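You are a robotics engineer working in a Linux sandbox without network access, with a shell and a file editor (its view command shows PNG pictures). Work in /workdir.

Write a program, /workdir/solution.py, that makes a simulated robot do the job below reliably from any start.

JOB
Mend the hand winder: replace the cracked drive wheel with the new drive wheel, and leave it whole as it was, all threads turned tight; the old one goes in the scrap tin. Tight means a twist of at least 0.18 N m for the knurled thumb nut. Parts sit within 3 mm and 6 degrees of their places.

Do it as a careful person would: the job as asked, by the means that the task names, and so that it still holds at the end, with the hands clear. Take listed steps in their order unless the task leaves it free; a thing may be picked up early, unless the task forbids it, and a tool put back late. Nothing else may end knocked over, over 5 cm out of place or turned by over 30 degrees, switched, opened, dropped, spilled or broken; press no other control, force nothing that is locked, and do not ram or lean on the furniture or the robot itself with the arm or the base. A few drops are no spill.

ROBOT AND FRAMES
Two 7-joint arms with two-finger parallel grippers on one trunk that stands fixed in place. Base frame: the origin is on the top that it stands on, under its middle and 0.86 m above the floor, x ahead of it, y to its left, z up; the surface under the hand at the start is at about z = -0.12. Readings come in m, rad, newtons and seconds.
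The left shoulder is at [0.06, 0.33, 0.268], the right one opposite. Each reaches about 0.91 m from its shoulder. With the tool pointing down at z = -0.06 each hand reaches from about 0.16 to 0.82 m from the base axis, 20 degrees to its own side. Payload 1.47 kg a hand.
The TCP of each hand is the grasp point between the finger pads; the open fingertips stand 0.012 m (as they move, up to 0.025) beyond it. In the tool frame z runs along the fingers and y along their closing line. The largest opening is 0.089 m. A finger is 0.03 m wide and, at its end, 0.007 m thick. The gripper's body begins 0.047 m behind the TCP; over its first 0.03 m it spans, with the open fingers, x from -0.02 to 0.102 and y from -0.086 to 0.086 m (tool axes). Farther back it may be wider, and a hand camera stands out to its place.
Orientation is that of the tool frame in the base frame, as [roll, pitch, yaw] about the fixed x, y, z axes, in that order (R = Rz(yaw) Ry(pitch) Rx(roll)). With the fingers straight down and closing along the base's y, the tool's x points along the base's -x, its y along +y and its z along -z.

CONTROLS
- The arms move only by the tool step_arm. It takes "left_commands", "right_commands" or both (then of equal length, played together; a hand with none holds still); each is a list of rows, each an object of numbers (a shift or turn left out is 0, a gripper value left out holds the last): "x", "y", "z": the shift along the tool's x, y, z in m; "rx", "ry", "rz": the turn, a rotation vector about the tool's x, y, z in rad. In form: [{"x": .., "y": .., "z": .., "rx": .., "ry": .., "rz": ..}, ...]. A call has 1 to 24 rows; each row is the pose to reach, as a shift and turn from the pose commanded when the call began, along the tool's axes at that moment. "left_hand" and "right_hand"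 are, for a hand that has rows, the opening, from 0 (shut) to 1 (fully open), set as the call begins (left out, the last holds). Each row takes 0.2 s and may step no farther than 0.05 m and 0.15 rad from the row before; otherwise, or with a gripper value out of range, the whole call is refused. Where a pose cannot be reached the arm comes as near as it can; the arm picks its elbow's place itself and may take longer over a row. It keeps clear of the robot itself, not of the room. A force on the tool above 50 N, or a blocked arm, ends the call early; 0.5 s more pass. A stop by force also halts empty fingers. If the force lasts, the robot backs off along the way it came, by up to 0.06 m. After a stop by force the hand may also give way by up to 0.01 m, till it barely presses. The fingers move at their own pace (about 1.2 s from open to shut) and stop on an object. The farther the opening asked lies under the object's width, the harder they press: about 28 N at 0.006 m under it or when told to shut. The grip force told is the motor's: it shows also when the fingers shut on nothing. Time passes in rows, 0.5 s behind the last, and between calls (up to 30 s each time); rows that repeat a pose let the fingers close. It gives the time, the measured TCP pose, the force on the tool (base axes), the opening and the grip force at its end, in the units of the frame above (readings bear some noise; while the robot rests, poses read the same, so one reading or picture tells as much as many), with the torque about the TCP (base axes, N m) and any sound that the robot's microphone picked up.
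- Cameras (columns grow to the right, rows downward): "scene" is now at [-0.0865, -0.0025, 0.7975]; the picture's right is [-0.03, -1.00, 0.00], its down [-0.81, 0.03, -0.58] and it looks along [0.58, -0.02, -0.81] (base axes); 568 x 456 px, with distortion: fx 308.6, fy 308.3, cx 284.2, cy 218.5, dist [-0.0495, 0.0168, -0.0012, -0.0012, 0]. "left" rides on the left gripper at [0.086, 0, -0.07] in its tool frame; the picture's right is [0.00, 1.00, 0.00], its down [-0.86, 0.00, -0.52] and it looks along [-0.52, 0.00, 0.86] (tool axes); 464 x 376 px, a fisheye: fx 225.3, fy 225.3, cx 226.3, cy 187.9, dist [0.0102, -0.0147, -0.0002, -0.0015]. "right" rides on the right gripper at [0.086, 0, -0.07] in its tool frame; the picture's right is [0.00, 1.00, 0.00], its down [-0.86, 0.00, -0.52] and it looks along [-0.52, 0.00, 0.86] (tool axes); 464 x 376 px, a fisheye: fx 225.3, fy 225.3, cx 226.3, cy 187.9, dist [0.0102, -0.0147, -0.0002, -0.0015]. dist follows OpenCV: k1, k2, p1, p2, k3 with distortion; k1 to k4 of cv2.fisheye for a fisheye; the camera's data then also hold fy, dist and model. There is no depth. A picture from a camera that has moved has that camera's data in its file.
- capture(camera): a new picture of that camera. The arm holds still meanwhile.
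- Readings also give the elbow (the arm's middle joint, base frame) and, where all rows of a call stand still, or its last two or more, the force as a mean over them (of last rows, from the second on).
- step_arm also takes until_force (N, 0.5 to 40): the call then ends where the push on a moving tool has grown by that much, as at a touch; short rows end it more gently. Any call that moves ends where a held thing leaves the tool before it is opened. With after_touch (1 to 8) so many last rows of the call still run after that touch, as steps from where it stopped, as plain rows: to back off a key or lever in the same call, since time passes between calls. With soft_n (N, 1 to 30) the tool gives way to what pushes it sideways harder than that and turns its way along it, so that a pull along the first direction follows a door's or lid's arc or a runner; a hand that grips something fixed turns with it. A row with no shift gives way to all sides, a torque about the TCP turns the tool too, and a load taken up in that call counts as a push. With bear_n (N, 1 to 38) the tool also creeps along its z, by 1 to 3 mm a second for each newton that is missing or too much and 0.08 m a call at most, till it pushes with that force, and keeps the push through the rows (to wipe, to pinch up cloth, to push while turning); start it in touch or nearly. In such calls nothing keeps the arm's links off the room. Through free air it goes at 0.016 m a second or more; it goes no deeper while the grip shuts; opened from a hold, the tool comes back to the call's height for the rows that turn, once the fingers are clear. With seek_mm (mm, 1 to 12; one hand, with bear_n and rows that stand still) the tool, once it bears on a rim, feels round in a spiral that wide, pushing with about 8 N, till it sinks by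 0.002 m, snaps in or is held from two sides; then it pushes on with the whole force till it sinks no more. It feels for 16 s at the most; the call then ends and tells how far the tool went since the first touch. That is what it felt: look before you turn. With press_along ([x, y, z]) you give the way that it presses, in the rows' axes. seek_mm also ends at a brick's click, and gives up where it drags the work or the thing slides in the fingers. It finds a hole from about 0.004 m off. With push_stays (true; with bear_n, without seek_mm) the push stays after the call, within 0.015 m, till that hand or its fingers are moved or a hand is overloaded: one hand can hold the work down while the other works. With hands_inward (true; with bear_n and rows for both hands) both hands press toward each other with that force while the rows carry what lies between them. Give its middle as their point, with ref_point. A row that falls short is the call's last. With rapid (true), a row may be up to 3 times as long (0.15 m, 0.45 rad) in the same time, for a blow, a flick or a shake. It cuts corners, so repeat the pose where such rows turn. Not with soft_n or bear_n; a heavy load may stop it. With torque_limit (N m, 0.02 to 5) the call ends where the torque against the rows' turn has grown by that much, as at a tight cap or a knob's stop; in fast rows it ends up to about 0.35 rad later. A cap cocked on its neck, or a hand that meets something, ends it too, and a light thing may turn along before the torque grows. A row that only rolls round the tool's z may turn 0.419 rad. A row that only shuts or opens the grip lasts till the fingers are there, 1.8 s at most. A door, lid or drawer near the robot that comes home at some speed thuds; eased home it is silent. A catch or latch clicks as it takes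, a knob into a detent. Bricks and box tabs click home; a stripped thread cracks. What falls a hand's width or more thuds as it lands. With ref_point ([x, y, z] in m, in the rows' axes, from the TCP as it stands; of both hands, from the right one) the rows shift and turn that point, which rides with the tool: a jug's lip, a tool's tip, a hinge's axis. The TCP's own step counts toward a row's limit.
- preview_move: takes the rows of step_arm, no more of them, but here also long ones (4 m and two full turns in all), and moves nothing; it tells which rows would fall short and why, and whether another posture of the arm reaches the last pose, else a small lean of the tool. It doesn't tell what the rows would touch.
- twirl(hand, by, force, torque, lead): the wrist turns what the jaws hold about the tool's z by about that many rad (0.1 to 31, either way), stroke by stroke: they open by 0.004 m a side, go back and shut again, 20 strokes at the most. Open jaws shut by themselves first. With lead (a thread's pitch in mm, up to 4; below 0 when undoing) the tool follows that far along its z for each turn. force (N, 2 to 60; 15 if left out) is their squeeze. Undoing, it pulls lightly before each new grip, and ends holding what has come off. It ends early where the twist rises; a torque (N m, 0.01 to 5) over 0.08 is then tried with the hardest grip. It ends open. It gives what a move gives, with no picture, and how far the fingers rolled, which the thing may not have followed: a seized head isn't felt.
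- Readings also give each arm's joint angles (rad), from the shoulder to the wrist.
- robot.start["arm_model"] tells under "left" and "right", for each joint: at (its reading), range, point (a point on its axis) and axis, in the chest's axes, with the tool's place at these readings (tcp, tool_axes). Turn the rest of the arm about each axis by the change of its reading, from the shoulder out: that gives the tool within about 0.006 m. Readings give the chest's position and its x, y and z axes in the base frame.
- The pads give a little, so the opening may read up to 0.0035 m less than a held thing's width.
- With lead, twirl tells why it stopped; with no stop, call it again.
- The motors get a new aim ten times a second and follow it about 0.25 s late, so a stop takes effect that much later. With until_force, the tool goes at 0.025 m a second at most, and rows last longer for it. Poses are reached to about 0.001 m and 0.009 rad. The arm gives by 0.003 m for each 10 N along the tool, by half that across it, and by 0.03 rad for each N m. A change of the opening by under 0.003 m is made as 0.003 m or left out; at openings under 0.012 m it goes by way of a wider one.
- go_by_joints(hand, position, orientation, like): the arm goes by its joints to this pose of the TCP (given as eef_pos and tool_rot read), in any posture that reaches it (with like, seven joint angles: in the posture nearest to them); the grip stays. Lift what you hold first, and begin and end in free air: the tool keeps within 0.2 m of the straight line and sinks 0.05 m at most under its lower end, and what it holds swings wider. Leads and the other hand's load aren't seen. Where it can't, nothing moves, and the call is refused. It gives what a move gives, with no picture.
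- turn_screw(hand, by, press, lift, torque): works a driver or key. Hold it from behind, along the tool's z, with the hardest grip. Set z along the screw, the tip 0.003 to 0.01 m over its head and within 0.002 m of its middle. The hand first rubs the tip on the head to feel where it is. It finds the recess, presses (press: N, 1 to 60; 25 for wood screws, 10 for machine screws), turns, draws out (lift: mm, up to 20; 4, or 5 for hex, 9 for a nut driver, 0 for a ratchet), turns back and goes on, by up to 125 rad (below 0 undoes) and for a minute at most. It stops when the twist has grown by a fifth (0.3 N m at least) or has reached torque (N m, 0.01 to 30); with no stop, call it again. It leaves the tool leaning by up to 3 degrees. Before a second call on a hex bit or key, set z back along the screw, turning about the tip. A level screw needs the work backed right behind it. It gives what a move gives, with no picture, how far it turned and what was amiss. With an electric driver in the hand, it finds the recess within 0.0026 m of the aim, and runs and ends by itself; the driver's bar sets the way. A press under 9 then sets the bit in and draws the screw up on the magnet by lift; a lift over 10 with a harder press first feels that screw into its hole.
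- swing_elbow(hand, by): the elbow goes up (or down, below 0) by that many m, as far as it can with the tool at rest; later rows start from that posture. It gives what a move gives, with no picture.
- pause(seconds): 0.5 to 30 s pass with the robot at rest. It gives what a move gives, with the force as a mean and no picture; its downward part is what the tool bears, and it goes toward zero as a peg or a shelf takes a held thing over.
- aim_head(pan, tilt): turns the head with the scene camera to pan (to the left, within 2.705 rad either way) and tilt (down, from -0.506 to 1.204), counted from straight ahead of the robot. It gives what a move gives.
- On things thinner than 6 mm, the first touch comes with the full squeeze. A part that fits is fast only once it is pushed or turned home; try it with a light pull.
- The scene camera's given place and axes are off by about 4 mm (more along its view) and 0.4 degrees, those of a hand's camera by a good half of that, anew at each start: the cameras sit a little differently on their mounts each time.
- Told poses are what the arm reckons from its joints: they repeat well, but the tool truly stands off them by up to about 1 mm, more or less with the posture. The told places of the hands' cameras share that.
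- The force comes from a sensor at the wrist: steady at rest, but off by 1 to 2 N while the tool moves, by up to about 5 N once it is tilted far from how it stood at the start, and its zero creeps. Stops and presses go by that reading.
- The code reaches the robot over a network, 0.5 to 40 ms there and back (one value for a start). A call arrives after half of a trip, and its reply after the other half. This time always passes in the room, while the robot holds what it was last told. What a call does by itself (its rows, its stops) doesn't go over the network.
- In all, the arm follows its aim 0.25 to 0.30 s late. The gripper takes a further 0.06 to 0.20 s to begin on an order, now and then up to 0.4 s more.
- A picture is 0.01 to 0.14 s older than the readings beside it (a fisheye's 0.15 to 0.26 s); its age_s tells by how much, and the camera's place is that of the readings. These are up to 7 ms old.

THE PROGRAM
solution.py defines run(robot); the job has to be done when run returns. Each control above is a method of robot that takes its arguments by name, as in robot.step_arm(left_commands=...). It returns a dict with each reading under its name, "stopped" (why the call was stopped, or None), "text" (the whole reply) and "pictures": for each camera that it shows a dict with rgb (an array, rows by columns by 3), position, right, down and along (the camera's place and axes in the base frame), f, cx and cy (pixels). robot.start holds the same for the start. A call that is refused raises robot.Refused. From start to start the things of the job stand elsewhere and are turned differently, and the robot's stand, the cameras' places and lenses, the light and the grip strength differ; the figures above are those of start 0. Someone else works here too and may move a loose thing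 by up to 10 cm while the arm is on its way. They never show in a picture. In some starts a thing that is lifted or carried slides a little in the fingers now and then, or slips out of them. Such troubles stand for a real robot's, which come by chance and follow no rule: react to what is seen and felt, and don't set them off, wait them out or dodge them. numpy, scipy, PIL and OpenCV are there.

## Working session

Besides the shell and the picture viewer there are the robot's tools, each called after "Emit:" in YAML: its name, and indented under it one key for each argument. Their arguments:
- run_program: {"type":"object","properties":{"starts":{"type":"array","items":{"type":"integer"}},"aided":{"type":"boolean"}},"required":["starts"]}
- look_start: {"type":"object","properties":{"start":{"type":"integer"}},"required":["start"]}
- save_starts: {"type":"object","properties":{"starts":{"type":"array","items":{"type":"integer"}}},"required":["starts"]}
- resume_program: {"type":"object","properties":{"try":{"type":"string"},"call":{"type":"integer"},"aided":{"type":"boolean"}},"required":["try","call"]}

Start 0 reads:
time: 0.0
left_eef_pos: [0.4501, 0.107, 0.1999]
left_tool_rot: [3.142, 0.0, 3.141]
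left_contact_force: [0.0, 0.0, 0.0]
left_wrist_torque: [0.0, 0.0, 0.0]
left_finger_gap: 0.0888
left_grip_force: 0.0
left_joint angles: [0.515, -0.037, 0.005, 2.166, 0.0, 1.012, -2.621]
left_elbow: [0.0959, 0.309, 0.5631]
right_eef_pos: [0.4839, -0.2431, 0.2063]
right_tool_rot: [3.142, 0.0, -3.142]
right_contact_force: [0.0, 0.0, 0.0]
right_wrist_torque: [0.0, 0.0, 0.0]
right_finger_gap: 0.0888
right_grip_force: 0.0
right_joint angles: [1.592, -0.391, -1.278, 2.196, -0.422, 1.103, -2.606]
right_elbow: [0.1119, -0.4268, 0.5451]
chest position: [-0.0, 0.0003, 0.2681]
chest axes: [[1.0, -0.0002, 0.0], [0.0002, 1.0, 0.0], [0.0, 0.0, 1.0]]
head pan, tilt: [-0.035, 0.948]
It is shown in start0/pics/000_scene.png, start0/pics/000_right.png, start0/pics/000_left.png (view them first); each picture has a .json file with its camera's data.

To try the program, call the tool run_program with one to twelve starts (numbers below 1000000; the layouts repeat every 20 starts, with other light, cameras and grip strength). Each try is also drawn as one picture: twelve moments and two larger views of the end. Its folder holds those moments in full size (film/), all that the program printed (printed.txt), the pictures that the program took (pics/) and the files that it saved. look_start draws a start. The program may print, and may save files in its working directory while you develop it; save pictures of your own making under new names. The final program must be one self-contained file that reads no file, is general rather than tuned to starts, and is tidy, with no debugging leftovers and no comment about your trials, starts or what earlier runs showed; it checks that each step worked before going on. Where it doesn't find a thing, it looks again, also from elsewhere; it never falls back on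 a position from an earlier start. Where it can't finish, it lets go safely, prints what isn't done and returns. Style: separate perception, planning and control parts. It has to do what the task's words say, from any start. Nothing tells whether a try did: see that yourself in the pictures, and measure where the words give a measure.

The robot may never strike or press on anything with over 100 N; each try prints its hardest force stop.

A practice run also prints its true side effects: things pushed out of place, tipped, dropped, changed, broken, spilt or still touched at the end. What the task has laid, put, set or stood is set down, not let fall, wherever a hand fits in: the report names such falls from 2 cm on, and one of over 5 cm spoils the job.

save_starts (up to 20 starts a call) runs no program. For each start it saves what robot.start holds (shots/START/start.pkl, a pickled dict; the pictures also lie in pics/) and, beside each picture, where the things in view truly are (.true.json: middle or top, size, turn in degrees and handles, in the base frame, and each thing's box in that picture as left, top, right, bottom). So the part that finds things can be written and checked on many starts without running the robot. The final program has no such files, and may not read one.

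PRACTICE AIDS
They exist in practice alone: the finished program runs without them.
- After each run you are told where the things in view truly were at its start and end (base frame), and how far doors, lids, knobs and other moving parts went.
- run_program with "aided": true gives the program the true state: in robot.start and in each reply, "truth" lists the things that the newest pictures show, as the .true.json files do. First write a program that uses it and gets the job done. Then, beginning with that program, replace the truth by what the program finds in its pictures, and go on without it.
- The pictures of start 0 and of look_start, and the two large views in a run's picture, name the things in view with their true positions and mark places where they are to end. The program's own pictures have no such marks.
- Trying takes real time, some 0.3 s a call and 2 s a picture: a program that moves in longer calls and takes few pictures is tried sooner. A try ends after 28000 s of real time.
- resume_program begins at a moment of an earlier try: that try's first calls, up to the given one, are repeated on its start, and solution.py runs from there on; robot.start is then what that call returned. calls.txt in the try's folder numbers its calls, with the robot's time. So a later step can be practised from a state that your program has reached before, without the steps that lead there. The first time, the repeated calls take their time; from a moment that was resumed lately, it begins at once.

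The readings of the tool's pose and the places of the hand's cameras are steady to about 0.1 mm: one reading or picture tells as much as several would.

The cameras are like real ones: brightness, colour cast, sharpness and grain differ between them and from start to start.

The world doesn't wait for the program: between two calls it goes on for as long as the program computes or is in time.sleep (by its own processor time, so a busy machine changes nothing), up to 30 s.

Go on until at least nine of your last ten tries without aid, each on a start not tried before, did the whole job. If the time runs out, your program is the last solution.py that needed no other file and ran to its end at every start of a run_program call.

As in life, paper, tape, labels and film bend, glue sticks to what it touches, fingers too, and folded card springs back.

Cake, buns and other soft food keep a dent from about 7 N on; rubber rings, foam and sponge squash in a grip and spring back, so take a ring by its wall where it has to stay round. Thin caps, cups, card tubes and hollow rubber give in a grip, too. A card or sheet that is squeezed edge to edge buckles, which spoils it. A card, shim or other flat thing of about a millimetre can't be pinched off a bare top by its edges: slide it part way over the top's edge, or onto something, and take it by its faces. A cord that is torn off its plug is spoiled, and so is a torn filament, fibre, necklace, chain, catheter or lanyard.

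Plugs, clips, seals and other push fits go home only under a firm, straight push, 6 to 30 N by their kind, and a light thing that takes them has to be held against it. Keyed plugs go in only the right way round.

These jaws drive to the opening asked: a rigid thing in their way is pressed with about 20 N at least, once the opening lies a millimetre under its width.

```bash
cd /workdir; ls -laR . | head -50; cat start0/pics/*.json; nproc; free -g; python3 -c "import cv2, scipy, numpy; print(cv2.__version__, scipy.__version__, numpy.__version__)"; pip list 2>/dev/null
```

```text
.:
total 16
drwxr-xr-x  4 agent agent 4096 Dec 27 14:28 .
drwxr-xr-x 22 root  root  4096 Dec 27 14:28 ..
drwxr-xr-x  2 agent agent 4096 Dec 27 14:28 pics
drwxr-xr-x  3 agent agent 4096 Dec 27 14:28 start0

./pics:
total 8
drwxr-xr-x 2 agent agent 4096 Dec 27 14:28 .
drwxr-xr-x 4 agent agent 4096 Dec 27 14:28 ..

./start0:
total 12
drwxr-xr-x 3 agent agent 4096 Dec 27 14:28 .
drwxr-xr-x 4 agent agent 4096 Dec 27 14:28 ..
drwxr-xr-x 2 agent agent 4096 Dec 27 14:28 pics

./start0/pics:
total 924
drwxr-xr-x 2 agent agent   4096 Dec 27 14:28 .
drwxr-xr-x 3 agent agent   4096 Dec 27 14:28 ..
-rw-r--r-- 1 agent agent    271 Jan  1  1970 000_left.json
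-rw-r--r-- 1 agent agent 272378 Jan  1  1970 000_left.png
-rw-r--r-- 1 agent agent    274 Jan  1  1970 000_right.json
-rw-r--r-- 1 agent agent 257322 Jan  1  1970 000_right.png
-rw-r--r-- 1 agent agent    280 Jan  1  1970 000_scene.json
-rw-r--r-- 1 agent agent 392806 Jan  1  1970 000_scene.png
{"position": [0.3643, 0.1069, 0.27], "right": [0.0016, 1.0, 0.0013], "down": [0.8554, -0.0019, 0.5179], "along": [0.5179, 0.0002, -0.8554], "f": 225.3, "cx": 226.3, "cy": 187.9, "fy": 225.3, "dist": [0.0102, -0.0147, -0.0002, -0.0015], "model": "fisheye", "age_s": 0.198}{"position": [0.3975, -0.2432, 0.277], "right": [0.0015, 1.0, 0.0007], "down": [0.8556, -0.0016, 0.5177], "along": [0.5177, -0.0001, -0.8556], "f": 225.3, "cx": 226.3, "cy": 187.9, "fy": 225.3, "dist": [0.0102, -0.0147, -0.0002, -0.0015], "model": "fisheye", "age_s": 0.203}{"position": [-0.0865, -0.0025, 0.7975], "right": [-0.0345, -0.9994, 0.0], "down": [-0.8113, 0.028, -0.5839], "along": [0.5836, -0.0201, -0.8118], "f": 308.6, "cx": 284.2, "cy": 218.5, "fy": 308.3, "dist": [-0.0495, 0.0168, -0.0012, -0.0012, 0], "model": "radial", "age_s": 0.112}2
               total        used        free      shared  buff/cache   available
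Mem:               3           0           3           0           0           3
Swap:              0           0           0
4.12.0 1.16.1 2.3.5
```

View /workdir/start0/pics/000_scene.png

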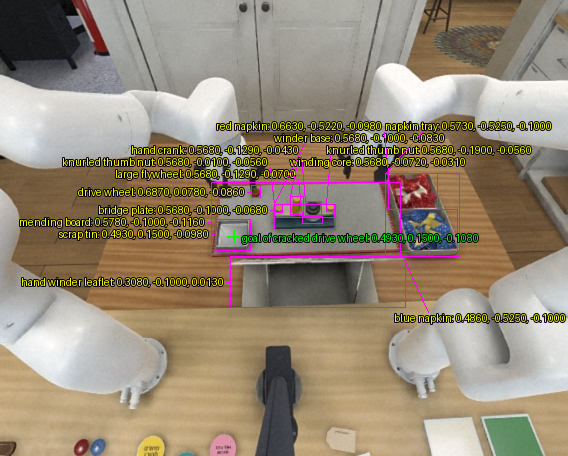

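View /workdir/start0/pics/000_right.png

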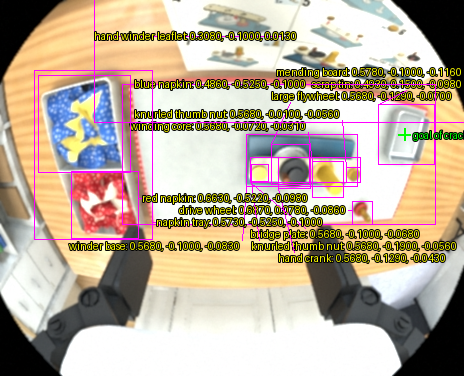

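View /workdir/start0/pics/000_left.png

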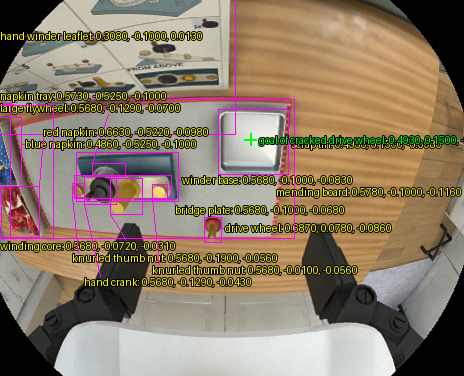

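Emit:
save_starts:
  starts: [0,1,2,3,4,5,6,7,8,9,10,11,12,13,14,15,16,17,18,19]

```text
shots/0: start.pkl, pics/000_scene.true.json, pics/000_right.true.json, pics/000_left.true.json
shots/1: start.pkl, pics/000_scene.true.json, pics/000_right.true.json, pics/000_left.true.json
shots/2: start.pkl, pics/000_scene.true.json, pics/000_right.true.json, pics/000_left.true.json
shots/3: start.pkl, pics/000_scene.true.json, pics/000_right.true.json, pics/000_left.true.json
shots/4: start.pkl, pics/000_scene.true.json, pics/000_right.true.json, pics/000_left.true.json
shots/5: start.pkl, pics/000_scene.true.json, pics/000_right.true.json, pics/000_left.true.json
shots/6: start.pkl, pics/000_scene.true.json, pics/000_right.true.json, pics/000_left.true.json
shots/7: start.pkl, pics/000_scene.true.json, pics/000_right.true.json, pics/000_left.true.json
shots/8: start.pkl, pics/000_scene.true.json, pics/000_right.true.json, pics/000_left.true.json
shots/9: start.pkl, pics/000_scene.true.json, pics/000_right.true.json, pics/000_left.true.json
shots/10: start.pkl, pics/000_scene.true.json, pics/000_right.true.json, pics/000_left.true.json
shots/11: start.pkl, pics/000_scene.true.json, pics/000_right.true.json, pics/000_left.true.json
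shots/12: start.pkl, pics/000_scene.true.json, pics/000_right.true.json, pics/000_left.true.json
shots/13: start.pkl, pics/000_scene.true.json, pics/000_right.true.json, pics/000_left.true.json
shots/14: start.pkl, pics/000_scene.true.json, pics/000_right.true.json, pics/000_left.true.json
shots/15: start.pkl, pics/000_scene.true.json, pics/000_right.true.json, pics/000_left.true.json
shots/16: start.pkl, pics/000_scene.true.json, pics/000_right.true.json, pics/000_left.true.json
shots/17: start.pkl, pics/000_scene.true.json, pics/000_right.true.json, pics/000_left.true.json
shots/18: start.pkl, pics/000_scene.true.json, pics/000_right.true.json, pics/000_left.true.json
shots/19: start.pkl, pics/000_scene.true.json, pics/000_right.true.json, pics/000_left.true.json
```

```bash
cd /workdir; ls shots/0 shots/0/pics; python3 -c "
import json,pickle
for c in ['scene','left','right']:
    d=json.load(open(f'shots/0/pics/000_{c}.true.json'))
    print(c)
    for t in (d if isinstance(d,list) else [d]): print(t)
s=pickle.load(open('shots/0/start.pkl','rb'))
for k,v in s.items():
    if k=='pictures':
        for c,p in v.items(): print(c,{a:(b if a!='rgb' else b.shape) for a,b in p.items()})
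    else: print(k,repr(v))
"
```

```text
shots/0:
pics
start.pkl

shots/0/pics:
000_left.json
000_left.png
000_left.true.json
000_right.json
000_right.png
000_right.true.json
000_scene.json
000_scene.png
000_scene.true.json
scene
{'time_s': 0.0, 'things': [{'name': 'large flywheel', 'centre': [0.568, -0.129, -0.07], 'size': [0.076, 0.076, 0.047], 'yaw': 90.0, 'tilt': 0, 'foot_top_z': [-0.094, -0.047], 'box': [302, 216, 322, 223]}, {'name': 'drive wheel', 'centre': [0.687, 0.078, -0.086], 'size': [0.038, 0.038, 0.052], 'yaw': -123.0, 'tilt': 0, 'foot_top_z': [-0.112, -0.06], 'box': [251, 185, 260, 197]}, {'name': 'bridge plate', 'centre': [0.568, -0.1, -0.068], 'size': [0.208, 0.044, 0.008], 'yaw': 90.0, 'tilt': 0, 'foot_top_z': [-0.072, -0.064], 'box': [274, 204, 334, 217]}, {'name': 'winding core', 'centre': [0.568, -0.072, -0.031], 'size': [0.044, 0.042, 0.062], 'yaw': 90.0, 'tilt': 0, 'foot_top_z': [-0.062, 0.0], 'box': [290, 196, 303, 214]}, {'name': 'knurled thumb nut', 'centre': [0.568, -0.19, -0.056], 'size': [0.026, 0.026, 0.016], 'yaw': 90.0, 'tilt': 0, 'foot_top_z': [-0.064, -0.048], 'box': [326, 204, 334, 211]}, {'name': 'knurled thumb nut', 'centre': [0.568, -0.01, -0.056], 'size': [0.026, 0.026, 0.016], 'yaw': 90.0, 'tilt': 0, 'foot_top_z': [-0.064, -0.048], 'box': [274, 204, 282, 212]}, {'name': 'hand crank', 'centre': [0.568, -0.129, -0.043], 'size': [0.054, 0.054, 0.038], 'yaw': 90.0, 'tilt': 0, 'foot_top_z': [-0.062, -0.024], 'box': [305, 201, 321, 215]}, {'name': 'scrap tin', 'top': [0.493, 0.15, -0.108], 'size': [0.096, 0.096], 'yaw': 90.0}, {'name': 'scrap tin', 'centre': [0.493, 0.15, -0.098], 'size': [0.11, 0.11, 0.028], 'yaw': 90.0, 'tilt': 0, 'foot_top_z': [-0.112, -0.084], 'box': [215, 219, 250, 250]}, {'name': 'hand winder leaflet', 'centre': [0.308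, -0.1, 0.013], 'size': [0.42, 0.193, 0.265], 'yaw': 90.0, 'tilt': 0, 'foot_top_z': [-0.12, 0.145], 'box': [230, 256, 405, 307]}, {'name': 'winder base', 'centre': [0.568, -0.1, -0.083], 'size': [0.215, 0.1, 0.057], 'yaw': 90.0, 'tilt': 0, 'foot_top_z': [-0.112, -0.055], 'box': [274, 204, 335, 229]}, {'name': 'mending board', 'centre': [0.578, -0.1, -0.116], 'size': [0.64, 0.32, 0.008], 'yaw': 90.0, 'tilt': 0, 'foot_top_z': [-0.12, -0.112], 'box': [211, 182, 400, 257]}, {'name': 'blue napkin', 'centre': [0.486, -0.525, -0.1], 'corners': [[0.562, -0.591, -0.116], [0.571, -0.444, -0.114], [0.407, -0.441, -0.116], [0.404, -0.609, -0.098]], 'top_z': -0.068, 'own_corners': [[0.562, -0.591, -0.116], [0.571, -0.444, -0.114], [0.407, -0.441, -0.116], [0.404, -0.609, -0.098]], 'lies_open': 0.41, 'box': [400, 209, 457, 251]}, {'name': 'napkin tray', 'centre': [0.573, -0.525, -0.1], 'size': [0.175, 0.35, 0.04], 'yaw': 90.0, 'tilt': 0, 'foot_top_z': [-0.12, -0.08], 'box': [385, 173, 459, 256]}, {'name': 'red napkin', 'centre': [0.663, -0.522, -0.098], 'corners': [[0.742, -0.609, -0.116], [0.737, -0.441, -0.109], [0.577, -0.445, -0.114], [0.582, -0.602, -0.116]], 'top_z': -0.059, 'own_corners': [[0.742, -0.609, -0.116], [0.723, -0.441, -0.099], [0.577, -0.445, -0.114], [0.582, -0.602, -0.116]], 'lies_open': 0.4, 'box': [388, 173, 437, 209]}]}
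left
{'time_s': 0.0, 'things': [{'name': 'large flywheel', 'centre': [0.568, -0.129, -0.07], 'size': [0.076, 0.076, 0.047], 'yaw': 90.0, 'tilt': 0, 'foot_top_z': [-0.094, -0.047], 'box': [92, 163, 125, 176]}, {'name': 'drive wheel', 'centre': [0.687, 0.078, -0.086], 'size': [0.038, 0.038, 0.052], 'yaw': -123.0, 'tilt': 0, 'foot_top_z': [-0.112, -0.06], 'box': [204, 217, 221, 242]}, {'name': 'bridge plate', 'centre': [0.568, -0.1, -0.068], 'size': [0.208, 0.044, 0.008], 'yaw': 90.0, 'tilt': 0, 'foot_top_z': [-0.072, -0.064], 'box': [74, 175, 171, 198]}, {'name': 'winding core', 'centre': [0.568, -0.072, -0.031], 'size': [0.044, 0.042, 0.062], 'yaw': 90.0, 'tilt': 0, 'foot_top_z': [-0.062, 0.0], 'box': [110, 178, 142, 214]}, {'name': 'knurled thumb nut', 'centre': [0.568, -0.19, -0.056], 'size': [0.026, 0.026, 0.016], 'yaw': 90.0, 'tilt': 0, 'foot_top_z': [-0.064, -0.048], 'box': [72, 183, 84, 197]}, {'name': 'knurled thumb nut', 'centre': [0.568, -0.01, -0.056], 'size': [0.026, 0.026, 0.016], 'yaw': 90.0, 'tilt': 0, 'foot_top_z': [-0.064, -0.048], 'box': [152, 184, 167, 199]}, {'name': 'hand crank', 'centre': [0.568, -0.129, -0.043], 'size': [0.054, 0.054, 0.038], 'yaw': 90.0, 'tilt': 0, 'foot_top_z': [-0.062, -0.024], 'box': [84, 176, 116, 204]}, {'name': 'scrap tin', 'top': [0.493, 0.15, -0.108], 'size': [0.096, 0.096], 'yaw': 90.0}, {'name': 'scrap tin', 'centre': [0.493, 0.15, -0.098], 'size': [0.11, 0.11, 0.028], 'yaw': 90.0, 'tilt': 0, 'foot_top_z': [-0.112, -0.084], 'box': [218, 109, 288, 174]}, {'name': 'hand winder leaflet', 'centre': [0.308, -0.1, 0.013], 'size': [0.42, 0.193, 0.265], 'yaw': 90.0, 'tilt': 0, 'foot_top_z': [-0.12, 0.145], 'box': [-21, -64, 235, 134]}, {'name': 'winder base', 'centre': [0.568, -0.1, -0.083], 'size': [0.215, 0.1, 0.057], 'yaw': 90.0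, 'tilt': 0, 'foot_top_z': [-0.112, -0.055], 'box': [76, 152, 178, 201]}, {'name': 'mending board', 'centre': [0.578, -0.1, -0.116], 'size': [0.64, 0.32, 0.008], 'yaw': 90.0, 'tilt': 0, 'foot_top_z': [-0.12, -0.112], 'box': [10, 99, 294, 238]}, {'name': 'blue napkin', 'centre': [0.486, -0.525, -0.1], 'corners': [[0.562, -0.591, -0.116], [0.571, -0.444, -0.114], [0.407, -0.441, -0.116], [0.404, -0.609, -0.098]], 'top_z': -0.068, 'own_corners': [[0.562, -0.591, -0.116], [0.571, -0.444, -0.114], [0.407, -0.441, -0.116], [0.404, -0.609, -0.098]], 'lies_open': 0.41, 'box': [-24, 117, 21, 186]}, {'name': 'napkin tray', 'centre': [0.573, -0.525, -0.1], 'size': [0.175, 0.35, 0.04], 'yaw': 90.0, 'tilt': 0, 'foot_top_z': [-0.12, -0.08], 'box': [-24, 105, 53, 238]}, {'name': 'red napkin', 'centre': [0.663, -0.522, -0.098], 'corners': [[0.742, -0.609, -0.116], [0.737, -0.441, -0.109], [0.577, -0.445, -0.114], [0.582, -0.602, -0.116]], 'top_z': -0.059, 'own_corners': [[0.742, -0.609, -0.116], [0.723, -0.441, -0.099], [0.577, -0.445, -0.114], [0.582, -0.602, -0.116]], 'lies_open': 0.4, 'box': [1, 186, 39, 237]}]}
right
{'time_s': 0.0, 'things': [{'name': 'large flywheel', 'centre': [0.568, -0.129, -0.07], 'size': [0.076, 0.076, 0.047], 'yaw': 90.0, 'tilt': 0, 'foot_top_z': [-0.094, -0.047], 'box': [271, 144, 309, 184]}, {'name': 'drive wheel', 'centre': [0.687, 0.078, -0.086], 'size': [0.038, 0.038, 0.052], 'yaw': -123.0, 'tilt': 0, 'foot_top_z': [-0.112, -0.06], 'box': [352, 201, 372, 224]}, {'name': 'bridge plate', 'centre': [0.568, -0.1, -0.068], 'size': [0.208, 0.044, 0.008], 'yaw': 90.0, 'tilt': 0, 'foot_top_z': [-0.072, -0.064], 'box': [250, 157, 360, 182]}, {'name': 'winding core', 'centre': [0.568, -0.072, -0.031], 'size': [0.044, 0.042, 0.062], 'yaw': 90.0, 'tilt': 0, 'foot_top_z':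 [-0.062, 0.0], 'box': [312, 161, 343, 197]}, {'name': 'knurled thumb nut', 'centre': [0.568, -0.19, -0.056], 'size': [0.026, 0.026, 0.016], 'yaw': 90.0, 'tilt': 0, 'foot_top_z': [-0.064, -0.048], 'box': [251, 164, 268, 181]}, {'name': 'knurled thumb nut', 'centre': [0.568, -0.01, -0.056], 'size': [0.026, 0.026, 0.016], 'yaw': 90.0, 'tilt': 0, 'foot_top_z': [-0.064, -0.048], 'box': [346, 167, 360, 182]}, {'name': 'hand crank', 'centre': [0.568, -0.129, -0.043], 'size': [0.054, 0.054, 0.038], 'yaw': 90.0, 'tilt': 0, 'foot_top_z': [-0.062, -0.024], 'box': [278, 157, 310, 188]}, {'name': 'scrap tin', 'top': [0.493, 0.15, -0.108], 'size': [0.096, 0.096], 'yaw': 90.0}, {'name': 'scrap tin', 'centre': [0.493, 0.15, -0.098], 'size': [0.11, 0.11, 0.028], 'yaw': 90.0, 'tilt': 0, 'foot_top_z': [-0.112, -0.084], 'box': [378, 104, 434, 164]}, {'name': 'hand winder leaflet', 'centre': [0.308, -0.1, 0.013], 'size': [0.42, 0.193, 0.265], 'yaw': 90.0, 'tilt': 0, 'foot_top_z': [-0.12, 0.145], 'box': [94, -54, 472, 122]}, {'name': 'winder base', 'centre': [0.568, -0.1, -0.083], 'size': [0.215, 0.1, 0.057], 'yaw': 90.0, 'tilt': 0, 'foot_top_z': [-0.112, -0.055], 'box': [246, 134, 357, 186]}, {'name': 'mending board', 'centre': [0.578, -0.1, -0.116], 'size': [0.64, 0.32, 0.008], 'yaw': 90.0, 'tilt': 0, 'foot_top_z': [-0.12, -0.112], 'box': [122, 84, 435, 224]}, {'name': 'blue napkin', 'centre': [0.486, -0.525, -0.1], 'corners': [[0.562, -0.591, -0.116], [0.571, -0.444, -0.114], [0.407, -0.441, -0.116], [0.404, -0.609, -0.098]], 'top_z': -0.068, 'own_corners': [[0.562, -0.591, -0.116], [0.571, -0.444, -0.114], [0.407, -0.441, -0.116], [0.404, -0.609, -0.098]], 'lies_open': 0.41, 'box': [38, 75, 130, 172]}, {'name': 'napkin tray', 'centre': [0.573, -0.525, -0.1], 'size': [0.175, 0.35, 0.04],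 'yaw': 90.0, 'tilt': 0, 'foot_top_z': [-0.12, -0.08], 'box': [34, 70, 152, 239]}, {'name': 'red napkin', 'centre': [0.663, -0.522, -0.098], 'corners': [[0.742, -0.609, -0.116], [0.737, -0.441, -0.109], [0.577, -0.445, -0.114], [0.582, -0.602, -0.116]], 'top_z': -0.059, 'own_corners': [[0.742, -0.609, -0.116], [0.723, -0.441, -0.099], [0.577, -0.445, -0.114], [0.582, -0.602, -0.116]], 'lies_open': 0.4, 'box': [71, 171, 138, 238]}]}
stopped None
text 'time: 0.0\nleft_eef_pos: [0.4501, 0.107, 0.1999]\nleft_tool_rot: [3.142, 0.0, 3.141]\nleft_contact_force: [0.0, 0.0, 0.0]\nleft_wrist_torque: [0.0, 0.0, 0.0]\nleft_finger_gap: 0.0888\nleft_grip_force: 0.0\nleft_joint angles: [0.515, -0.037, 0.005, 2.166, 0.0, 1.012, -2.621]\nleft_elbow: [0.0959, 0.309, 0.5631]\nright_eef_pos: [0.4839, -0.2431, 0.2063]\nright_tool_rot: [3.142, 0.0, -3.142]\nright_contact_force: [0.0, 0.0, 0.0]\nright_wrist_torque: [0.0, 0.0, 0.0]\nright_finger_gap: 0.0888\nright_grip_force: 0.0\nright_joint angles: [1.592, -0.391, -1.278, 2.196, -0.422, 1.103, -2.606]\nright_elbow: [0.1119, -0.4268, 0.5451]\nchest position: [-0.0, 0.0003, 0.2681]\nchest axes: [[1.0, -0.0002, 0.0], [0.0002, 1.0, 0.0], [0.0, 0.0, 1.0]]\nhead pan, tilt: [-0.035, 0.948]'
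time 0.0
left_eef_pos [0.4501, 0.107, 0.1999]
left_tool_rot [3.142, 0.0, 3.141]
left_contact_force [0.0, 0.0, 0.0]
left_wrist_torque [0.0, 0.0, 0.0]
left_finger_gap 0.0888
left_grip_force 0.0
left_joint angles [0.515, -0.037, 0.005, 2.166, 0.0, 1.012, -2.621]
left_elbow [0.0959, 0.309, 0.5631]
right_eef_pos [0.4839, -0.2431, 0.2063]
right_tool_rot [3.142, 0.0, -3.142]
right_contact_force [0.0, 0.0, 0.0]
right_wrist_torque [0.0, 0.0, 0.0]
right_finger_gap 0.0888
right_grip_force 0.0
right_joint angles [1.592, -0.391, -1.278, 2.196, -0.422, 1.103, -2.606]
right_elbow [0.1119, -0.4268, 0.5451]
chest position [-0.0, 0.0003, 0.2681]
chest axes [[1.0, -0.0002, 0.0], [0.0002, 1.0, 0.0], [0.0, 0.0, 1.0]]
head pan, tilt [-0.035, 0.948]
scene {'position': array([-0.0865, -0.0025,  0.7975]), 'right': array([-0.0345, -0.9994,  0.    ]), 'down': array([-0.8113,  0.028 , -0.5839]), 'along': array([ 0.5836, -0.0201, -0.8118]), 'f': 308.6, 'cx': 284.2, 'cy': 218.5, 'fy': 308.3, 'dist': array([-0.0495,  0.0168, -0.0012, -0.0012,  0.    ]), 'model': 'radial', 'age_s': 0.112, 'rgb': (456, 568, 3)}
right {'position': array([ 0.3975, -0.2432,  0.277 ]), 'right': array([1.5e-03, 1.0e+00, 7.0e-04]), 'down': array([ 0.8556, -0.0016,  0.5177]), 'along': array([ 5.177e-01, -1.000e-04, -8.556e-01]), 'f': 225.3, 'cx': 226.3, 'cy': 187.9, 'fy': 225.3, 'dist': array([ 0.0102, -0.0147, -0.0002, -0.0015]), 'model': 'fisheye', 'age_s': 0.203, 'rgb': (376, 464, 3)}
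left {'position': array([0.3643, 0.1069, 0.27  ]), 'right': array([0.0016, 1.    , 0.0013]), 'down': array([ 0.8554, -0.0019,  0.5179]), 'along': array([ 5.179e-01,  2.000e-04, -8.554e-01]), 'f': 225.3, 'cx': 226.3, 'cy': 187.9, 'fy': 225.3, 'dist': array([ 0.0102, -0.0147, -0.0002, -0.0015]), 'model': 'fisheye', 'age_s': 0.198, 'rgb': (376, 464, 3)}
arm_model {'left': {'at': [0.51487, -0.03595, 0.00454, 2.16595, -0.00052, 1.01159, -2.62201], 'range': [[-3.05433, 3.05433], [-2.02458, 2.05949], [-3.05433, 3.05433], [-0.05236, 3.15905], [-3.05433, 3.05433], [-1.65806, 3.10669], [-3.05433, 3.05433]], 'point': [[0.06, 0.33, 0.0], [0.06, 0.33, 0.0], [0.0508, 0.3352, 0.2928], [0.0964, 0.3092, 0.2947], [0.3841, 0.1447, 0.1787], [0.3841, 0.1447, 0.1787], [0.4501, 0.107, 0.0817]], 'axis': [[0.0, 0.0, -1.0], [0.4924, 0.8704, 0.0], [0.0313, -0.0177, -0.9994], [0.4963, 0.8682, 0.0002], [-0.736, 0.4206, 0.5306], [0.4965, 0.868, 0.0006], [-0.0002, -0.0006, 1.0]], 'slides': [False, False, False, False, False, False, False], 'tcp': [0.4502, 0.1071, -0.0681], 'tool_axes': [[-1.0, 0.0, -0.0002], [0.0, 1.0, 0.0006], [0.0002, 0.0006, -1.0]]}, 'right': {'at': [1.59104, -0.39113, -1.27776, 2.19597, -0.42167, 1.10235, -2.60578], 'range': [[-3.05433, 3.05433], [-2.02458, 2.05949], [-3.05433, 3.05433], [-0.05236, 3.15905], [-3.05433, 3.05433], [-1.65806, 3.10669], [-3.05433, 3.05433]], 'point': [[0.06, -0.33, 0.0], [0.06, -0.33, 0.0], [0.0623, -0.4417, 0.2709], [0.1122, -0.4267, 0.2767], [0.4187, -0.2817, 0.1851], [0.4187, -0.2817, 0.1851], [0.484, -0.2429, 0.088]], 'axis': [[0.0, 0.0, 1.0], [-0.9998, -0.0202, 0.0], [0.0077, -0.3812, 0.9245], [-0.3067, 0.879, 0.365], [0.7672, 0.4553, -0.4517], [-0.5104, 0.8599, -0.0002], [-0.0001, -0.0003, -1.0]], 'slides': [False, False, False, False, False, False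, False], 'tcp': [0.484, -0.243, -0.0618], 'tool_axes': [[-1.0, 0.0002, 0.0001], [0.0002, 1.0, -0.0003], [-0.0001, -0.0003, -1.0]]}}
```

```bash
cd /workdir; cat > summ.py <<'E'
import json,pickle
for i in range(20):
    s=pickle.load(open(f'shots/{i}/start.pkl','rb'))
    print('---',i,s['left_eef_pos'],s['left_tool_rot'],s['right_eef_pos'],s['right_tool_rot'],s['chest position'],s['head pan, tilt'])
    seen={}
    for c in ['scene','left','right']:
        d=json.load(open(f'shots/{i}/pics/000_{c}.true.json'))
        for t in d['things']:
            if 'centre' in t and 'size' in t: seen[(t['name'],tuple(t['centre']))]=t
    for k,t in sorted(seen.items()): print('   ',t['name'],t['centre'],t['size'],t['yaw'],t['foot_top_z'])
E
python3 summ.py > summ.txt; head -150 summ.txt
```

```text
--- 0 [0.4501, 0.107, 0.1999] [3.142, 0.0, 3.141] [0.4839, -0.2431, 0.2063] [3.142, 0.0, -3.142] [-0.0, 0.0003, 0.2681] [-0.035, 0.948]
    bridge plate [0.568, -0.1, -0.068] [0.208, 0.044, 0.008] 90.0 [-0.072, -0.064]
    drive wheel [0.687, 0.078, -0.086] [0.038, 0.038, 0.052] -123.0 [-0.112, -0.06]
    hand crank [0.568, -0.129, -0.043] [0.054, 0.054, 0.038] 90.0 [-0.062, -0.024]
    hand winder leaflet [0.308, -0.1, 0.013] [0.42, 0.193, 0.265] 90.0 [-0.12, 0.145]
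    knurled thumb nut [0.568, -0.19, -0.056] [0.026, 0.026, 0.016] 90.0 [-0.064, -0.048]
    knurled thumb nut [0.568, -0.01, -0.056] [0.026, 0.026, 0.016] 90.0 [-0.064, -0.048]
    large flywheel [0.568, -0.129, -0.07] [0.076, 0.076, 0.047] 90.0 [-0.094, -0.047]
    mending board [0.578, -0.1, -0.116] [0.64, 0.32, 0.008] 90.0 [-0.12, -0.112]
    napkin tray [0.573, -0.525, -0.1] [0.175, 0.35, 0.04] 90.0 [-0.12, -0.08]
    scrap tin [0.493, 0.15, -0.098] [0.11, 0.11, 0.028] 90.0 [-0.112, -0.084]
    winder base [0.568, -0.1, -0.083] [0.215, 0.1, 0.057] 90.0 [-0.112, -0.055]
    winding core [0.568, -0.072, -0.031] [0.044, 0.042, 0.062] 90.0 [-0.062, 0.0]
--- 1 [0.5988, 0.1334, 0.1873] [-3.14, 0.0, -3.14] [0.5316, -0.3954, 0.2378] [3.141, 0.0, -3.142] [-0.0001, -0.0001, 0.2681] [-0.25, 0.88]
    bridge plate [0.568, -0.1, -0.068] [0.208, 0.044, 0.008] 90.0 [-0.072, -0.064]
    drive wheel [0.645, 0.18, -0.086] [0.038, 0.038, 0.052] 126.0 [-0.112, -0.06]
    hand crank [0.568, -0.129, -0.043] [0.054, 0.054, 0.038] 90.0 [-0.062, -0.024]
    hand winder leaflet [0.308, -0.1, 0.013] [0.42, 0.193, 0.265] 90.0 [-0.12, 0.145]
    knurled thumb nut [0.568, -0.19, -0.056] [0.026, 0.026, 0.016] 90.0 [-0.064, -0.048]
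    knurled thumb nut [0.568, -0.01, -0.056] [0.026, 0.026, 0.016] 90.0 [-0.064, -0.048]
    large flywheel [0.568, -0.129, -0.07] [0.076, 0.076, 0.047] 90.0 [-0.094, -0.047]
    mending board [0.578, -0.1, -0.116] [0.64, 0.32, 0.008] 90.0 [-0.12, -0.112]
    napkin tray [0.573, -0.525, -0.1] [0.175, 0.35, 0.04] 90.0 [-0.12, -0.08]
    scrap tin [0.493, 0.15, -0.098] [0.11, 0.11, 0.028] 90.0 [-0.112, -0.084]
    winder base [0.568, -0.1, -0.083] [0.215, 0.1, 0.057] 90.0 [-0.112, -0.055]
    winding core [0.568, -0.072, -0.031] [0.044, 0.042, 0.062] 90.0 [-0.062, 0.0]
--- 2 [0.4867, 0.2757, 0.2556] [3.142, -0.002, 3.142] [0.4562, -0.076, 0.279] [3.14, 0.0, -3.141] [-0.0001, 0.0, 0.268] [-0.023, 1.009]
    bridge plate [0.382, 0.1, 0.052] [0.208, 0.044, 0.008] -90.0 [0.048, 0.056]
    drive wheel [0.33, -0.121, 0.034] [0.038, 0.038, 0.052] -56.0 [0.008, 0.06]
    hand crank [0.382, 0.129, 0.077] [0.054, 0.054, 0.038] -90.0 [0.058, 0.096]
    hand winder leaflet [0.642, 0.1, 0.133] [0.42, 0.193, 0.265] -90.0 [0.0, 0.265]
    knurled thumb nut [0.382, 0.01, 0.064] [0.026, 0.026, 0.016] -90.0 [0.056, 0.072]
    knurled thumb nut [0.382, 0.19, 0.064] [0.026, 0.026, 0.016] -90.0 [0.056, 0.072]
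    large flywheel [0.382, 0.129, 0.05] [0.076, 0.076, 0.047] -90.0 [0.026, 0.073]
    mending board [0.372, 0.1, 0.004] [0.64, 0.32, 0.008] -90.0 [0.0, 0.008]
    napkin tray [0.377, 0.525, 0.02] [0.175, 0.35, 0.04] -90.0 [0.0, 0.04]
    scrap tin [0.457, -0.15, 0.022] [0.11, 0.11, 0.028] -90.0 [0.008, 0.036]
    winder base [0.382, 0.1, 0.037] [0.215, 0.1, 0.057] -90.0 [0.008, 0.065]
    winding core [0.382, 0.072, 0.089] [0.044, 0.042, 0.062] -90.0 [0.058, 0.12]
--- 3 [0.6096, 0.1905, 0.1738] [3.141, 0.002, 3.141] [0.3491, -0.1773, 0.1534] [3.142, 0.0, 3.141] [0.0002, -0.0, 0.2679] [0.323, 0.77]
    bridge plate [0.568, -0.1, -0.068] [0.208, 0.044, 0.008] 90.0 [-0.072, -0.064]
    cracked drive wheel [0.568, -0.071, -0.068] [0.038, 0.038, 0.052] 90.0 [-0.094, -0.042]
    drive wheel [0.707, 0.007, -0.086] [0.038, 0.038, 0.052] -58.0 [-0.112, -0.06]
    hand crank [0.568, -0.129, -0.043] [0.054, 0.054, 0.038] 90.0 [-0.062, -0.024]
    hand winder leaflet [0.302, -0.069, 0.013] [0.42, 0.193, 0.265] 91.0 [-0.12, 0.145]
    knurled thumb nut [0.568, -0.19, -0.056] [0.026, 0.026, 0.016] 90.0 [-0.064, -0.048]
    knurled thumb nut [0.568, -0.01, -0.056] [0.026, 0.026, 0.016] 90.0 [-0.064, -0.048]
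    large flywheel [0.568, -0.129, -0.07] [0.076, 0.076, 0.047] 90.0 [-0.094, -0.047]
    mending board [0.578, -0.1, -0.116] [0.64, 0.32, 0.008] 90.0 [-0.12, -0.112]
    scrap tin [0.543, 0.125, -0.098] [0.11, 0.11, 0.028] 10.0 [-0.112, -0.084]
    winder base [0.568, -0.1, -0.083] [0.215, 0.1, 0.057] 90.0 [-0.112, -0.055]
    winding core [0.568, -0.071, -0.031] [0.044, 0.042, 0.062] 90.0 [-0.062, 0.0]
--- 4 [0.4369, 0.1528, 0.2197] [-3.141, 0.0, -3.142] [0.3347, -0.2031, 0.1749] [-3.141, 0.0, 3.142] [-0.0, 0.0, 0.268] [0.122, 0.949]
    bridge plate [0.568, -0.1, -0.068] [0.208, 0.044, 0.008] 90.0 [-0.072, -0.064]
    cracked drive wheel [0.568, -0.072, -0.068] [0.038, 0.038, 0.052] 90.0 [-0.094, -0.042]
    drive wheel [0.609, 0.101, -0.086] [0.038, 0.038, 0.052] -12.0 [-0.112, -0.06]
    hand crank [0.568, -0.129, -0.043] [0.054, 0.054, 0.038] 90.0 [-0.062, -0.024]
    hand winder leaflet [0.308, -0.1, 0.013] [0.42, 0.193, 0.265] 90.0 [-0.12, 0.145]
    knurled thumb nut [0.568, -0.19, -0.056] [0.026, 0.026, 0.016] 90.0 [-0.064, -0.048]
    knurled thumb nut [0.568, -0.01, -0.056] [0.026, 0.026, 0.016] 90.0 [-0.064, -0.048]
    large flywheel [0.568, -0.129, -0.07] [0.076, 0.076, 0.047] 90.0 [-0.094, -0.047]
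    mending board [0.578, -0.1, -0.116] [0.64, 0.32, 0.008] 90.0 [-0.12, -0.112]
    scrap tin [0.493, 0.15, -0.098] [0.11, 0.11, 0.028] 90.0 [-0.112, -0.084]
    winder base [0.568, -0.1, -0.083] [0.215, 0.1, 0.057] 90.0 [-0.112, -0.055]
    winding core [0.568, -0.072, -0.031] [0.044, 0.042, 0.062] 90.0 [-0.062, 0.0]
--- 5 [0.5045, 0.435, 0.2556] [-3.142, 0.0, 3.14] [0.5089, -0.0788, 0.2713] [3.141, 0.0, -3.14] [0.0001, -0.0001, 0.268] [-0.063, 1.045]
    bridge plate [0.332, 0.1, 0.052] [0.208, 0.044, 0.008] -90.0 [0.048, 0.056]
    drive wheel [0.264, -0.049, 0.034] [0.038, 0.038, 0.052] -179.0 [0.008, 0.06]
    hand crank [0.332, 0.129, 0.077] [0.054, 0.054, 0.038] -90.0 [0.058, 0.096]
    hand winder leaflet [0.592, 0.1, 0.133] [0.42, 0.193, 0.265] -90.0 [0.0, 0.265]
    knurled thumb nut [0.332, 0.01, 0.064] [0.026, 0.026, 0.016] -90.0 [0.056, 0.072]
    knurled thumb nut [0.332, 0.19, 0.064] [0.026, 0.026, 0.016] -90.0 [0.056, 0.072]
    large flywheel [0.332, 0.129, 0.05] [0.076, 0.076, 0.047] -90.0 [0.026, 0.073]
    mending board [0.322, 0.1, 0.004] [0.64, 0.32, 0.008] -90.0 [0.0, 0.008]
    napkin tray [0.327, 0.525, 0.02] [0.175, 0.35, 0.04] -90.0 [0.0, 0.04]
    scrap tin [0.407, -0.15, 0.022] [0.11, 0.11, 0.028] -90.0 [0.008, 0.036]
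    winder base [0.332, 0.1, 0.037] [0.215, 0.1, 0.057] -90.0 [0.008, 0.065]
    winding core [0.332, 0.072, 0.089] [0.044, 0.042, 0.062] -90.0 [0.058, 0.12]
--- 6 [0.3846, 0.2576, 0.3352] [3.141, 0.002, -3.14] [0.4599, -0.0496, 0.2743] [3.141, 0.0, -3.141] [0.0001, 0.0, 0.2679] [0.225, 1.201]
    bridge plate [0.332, 0.1, 0.052] [0.208, 0.044, 0.008] -90.0 [0.048, 0.056]
    drive wheel [0.214, -0.068, 0.034] [0.038, 0.038, 0.052] -103.0 [0.008, 0.06]
    hand crank [0.332, 0.129, 0.077] [0.054, 0.054, 0.038] -90.0 [0.058, 0.096]
    hand winder leaflet [0.595, 0.074, 0.133] [0.42, 0.193, 0.265] -89.0 [0.0, 0.265]
    knurled thumb nut [0.332, 0.01, 0.064] [0.026, 0.026, 0.016] -90.0 [0.056, 0.072]
    knurled thumb nut [0.332, 0.19, 0.064] [0.026, 0.026, 0.016] -90.0 [0.056, 0.072]
    large flywheel [0.332, 0.129, 0.05] [0.076, 0.076, 0.047] -90.0 [0.026, 0.073]
    mending board [0.322, 0.1, 0.004] [0.64, 0.32, 0.008] -90.0 [0.0, 0.008]
    napkin tray [0.327, 0.525, 0.02] [0.175, 0.35, 0.04] -90.0 [0.0, 0.04]
    scrap tin [0.407, -0.15, 0.022] [0.11, 0.11, 0.028] -90.0 [0.008, 0.036]
    winder base [0.332, 0.1, 0.037] [0.215, 0.1, 0.057] -90.0 [0.008, 0.065]
    winding core [0.332, 0.072, 0.089] [0.044, 0.042, 0.062] -90.0 [0.058, 0.12]
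--- 7 [0.2824, 0.6627, 0.2544] [-3.14, 0.0, 3.141] [0.3808, -0.092, 0.3297] [3.141, 0.0, 3.142] [-0.0001, 0.0001, 0.268] [-0.009, 1.066]
    bridge plate [0.332, 0.1, 0.052] [0.208, 0.044, 0.008] -90.0 [0.048, 0.056]
    drive wheel [0.237, -0.058, 0.034] [0.038, 0.038, 0.052] -144.0 [0.008, 0.06]
    hand crank [0.332, 0.129, 0.077] [0.054, 0.054, 0.038] -90.0 [0.058, 0.096]
    hand winder leaflet [0.598, 0.055, 0.133] [0.42, 0.193, 0.265] -89.0 [0.0, 0.265]
    knurled thumb nut [0.332, 0.01, 0.064] [0.026, 0.026, 0.016] -90.0 [0.056, 0.072]
    knurled thumb nut [0.332, 0.19, 0.064] [0.026, 0.026, 0.016] -90.0 [0.056, 0.072]
    large flywheel [0.332, 0.129, 0.05] [0.076, 0.076, 0.047] -90.0 [0.026, 0.073]
    mending board [0.322, 0.1, 0.004] [0.64, 0.32, 0.008] -90.0 [0.0, 0.008]
    napkin tray [0.327, 0.525, 0.02] [0.175, 0.35, 0.04] -90.0 [0.0, 0.04]
    scrap tin [0.407, -0.15, 0.022] [0.11, 0.11, 0.028] -90.0 [0.008, 0.036]
    winder base [0.332, 0.1, 0.037] [0.215, 0.1, 0.057] -90.0 [0.008, 0.065]
    winding core [0.332, 0.071, 0.089] [0.044, 0.042, 0.062] -90.0 [0.058, 0.12]
--- 8 [0.53, 0.1792, 0.176] [-3.141, 0.0, 3.141] [0.5337, -0.3086, 0.1966] [3.141, 0.0, 3.14] [-0.0001, -0.0002, 0.2681] [0.195, 0.831]
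    bridge plate [0.568, -0.1, -0.068] [0.208, 0.044, 0.008] 90.0 [-0.072, -0.064]
    drive wheel [0.634, 0.046, -0.086] [0.038, 0.038, 0.052] 175.0 [-0.112, -0.06]
    hand crank [0.568, -0.129, -0.043] [0.054, 0.054, 0.038] 90.0 [-0.062, -0.024]
    hand winder leaflet [0.3, -0.085, 0.013] [0.42, 0.193, 0.265] 90.0 [-0.12, 0.145]
    knurled thumb nut [0.568, -0.19, -0.056] [0.026, 0.026, 0.016] 90.0 [-0.064, -0.048]
    knurled thumb nut [0.568, -0.01, -0.056] [0.026, 0.026, 0.016] 90.0 [-0.064, -0.048]
    large flywheel [0.568, -0.129, -0.07] [0.076, 0.076, 0.047] 90.0 [-0.094, -0.047]
    mending board [0.578, -0.1, -0.116] [0.64, 0.32, 0.008] 90.0 [-0.12, -0.112]
    napkin tray [0.573, -0.525, -0.1] [0.175, 0.35, 0.04] 90.0 [-0.12, -0.08]
    scrap tin [0.493, 0.15, -0.098] [0.11, 0.11, 0.028] 90.0 [-0.112, -0.084]
    winder base [0.568, -0.1, -0.083] [0.215, 0.1, 0.057] 90.0 [-0.112, -0.055]
    winding core [0.568, -0.072, -0.031] [0.044, 0.042, 0.062] 90.0 [-0.062, 0.0]
--- 9 [0.3976, 0.2375, 0.2723] [3.141, 0.0, -3.14] [0.4456, -0.1249, 0.2826] [3.14, 0.0, 3.141] [-0.0, -0.0, 0.268] [0.026, 1.086]
    bridge plate [0.382, 0.1, 0.052] [0.208, 0.044, 0.008] -90.0 [0.048, 0.056]
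    cracked drive wheel [0.382, 0.071, 0.052] [0.038, 0.038, 0.052] -90.0 [0.026, 0.078]
    drive wheel [0.2, -0.123, 0.031] [0.038, 0.038, 0.052] -33.0 [-0.003, 0.066]
    hand crank [0.382, 0.129, 0.077] [0.054, 0.054, 0.038] -90.0 [0.058, 0.096]
    hand winder leaflet [0.646, 0.098, 0.133] [0.42, 0.193, 0.265] -89.0 [0.0, 0.265]
    knurled thumb nut [0.382, 0.01, 0.064] [0.026, 0.026, 0.016] -90.0 [0.056, 0.072]
    knurled thumb nut [0.382, 0.19, 0.064] [0.026, 0.026, 0.016] -90.0 [0.056, 0.072]
    large flywheel [0.382, 0.129, 0.05] [0.076, 0.076, 0.047] -90.0 [0.026, 0.073]
    mending board [0.372, 0.1, 0.004] [0.64, 0.32, 0.008] -90.0 [0.0, 0.008]
    napkin tray [0.377, 0.525, 0.02] [0.175, 0.35, 0.04] -90.0 [0.0, 0.04]
    scrap tin [0.457, -0.15, 0.022] [0.11, 0.11, 0.028] -90.0 [0.008, 0.036]
    winder base [0.382, 0.1, 0.037] [0.215, 0.1, 0.057] -90.0 [0.008, 0.065]
    winding core [0.382, 0.071, 0.089] [0.044, 0.042, 0.062] -90.0 [0.058, 0.12]
--- 10 [0.3537, 0.2988, 0.3315] [-3.142, 0.0, -3.14] [0.3899, -0.0355, 0.2959] [3.141, 0.0, -3.14] [-0.0, -0.0001, 0.268] [0.082, 1.077]
    bridge plate [0.332, 0.1, 0.052] [0.208, 0.044, 0.008] -90.0 [0.048, 0.056]
    drive wheel [0.239, 0.047, 0.034] [0.038, 0.038, 0.052] 31.0 [0.008, 0.06]
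    hand crank [0.332, 0.129, 0.077] [0.054, 0.054, 0.038] -90.0 [0.058, 0.096]
    hand winder leaflet [0.592, 0.1, 0.133] [0.42, 0.193, 0.265] -90.0 [0.0, 0.265]
    knurled thumb nut [0.332, 0.01, 0.064] [0.026, 0.026, 0.016] -90.0 [0.056, 0.072]
    knurled thumb nut [0.332, 0.19, 0.064] [0.026, 0.026, 0.016] -90.0 [0.056, 0.072]
    large flywheel [0.332, 0.129, 0.05] [0.076, 0.076, 0.047] -90.0 [0.026, 0.073]
    mending board [0.322, 0.1, 0.004] [0.64, 0.32, 0.008] -90.0 [0.0, 0.008]
    napkin tray [0.327, 0.525, 0.02] [0.175, 0.35, 0.04] -90.0 [0.0, 0.04]
    scrap tin [0.407, -0.15, 0.022] [0.11, 0.11, 0.028] -90.0 [0.008, 0.036]
    winder base [0.332, 0.1, 0.037] [0.215, 0.1, 0.057] -90.0 [0.008, 0.065]
    winding core [0.332, 0.072, 0.089] [0.044, 0.042, 0.062] -90.0 [0.058, 0.12]
--- 11 [0.4533, 0.0934, 0.2291] [3.142, 0.0, -3.142] [0.3194, -0.2258, 0.1561] [-3.14, 0.0, -3.14] [-0.0, 0.0, 0.2681] [0.105, 0.963]
    bridge plate [0.568, -0.1, -0.068] [0.208, 0.044, 0.008] 90.0 [-0.072, -0.064]
    cracked drive wheel [0.568, -0.072, -0.068] [0.038, 0.038, 0.052] 90.0 [-0.094, -0.042]
    drive wheel [0.669, 0.028, -0.086] [0.038, 0.038, 0.052] 54.0 [-0.112, -0.06]
    hand crank [0.568, -0.129, -0.043] [0.054, 0.054, 0.038] 90.0 [-0.062, -0.024]
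    hand winder leaflet [0.304, -0.095, 0.013] [0.42, 0.193, 0.265] 90.0 [-0.12, 0.145]
```

```bash
cd /workdir; mkdir -p v; python3 -c "
import pickle,numpy as np,cv2
for g in range(2):
  for c in ['scene']:
    ims=[pickle.load(open(f'shots/{i}/start.pkl','rb'))['pictures'][c]['rgb'] for i in range(g*10,g*10+10)]
    ims=[cv2.resize(im[60:360,80:500],(420,300)) for im in ims]+[np.zeros((300,420,3),np.uint8)]*2
    m=np.vstack([np.hstack(ims[r*4:r*4+4]) for r in range(3)])
    cv2.imwrite(f'v/m_{c}{g}.png',m[...,::-1])
"
```

```text
(no output)
```

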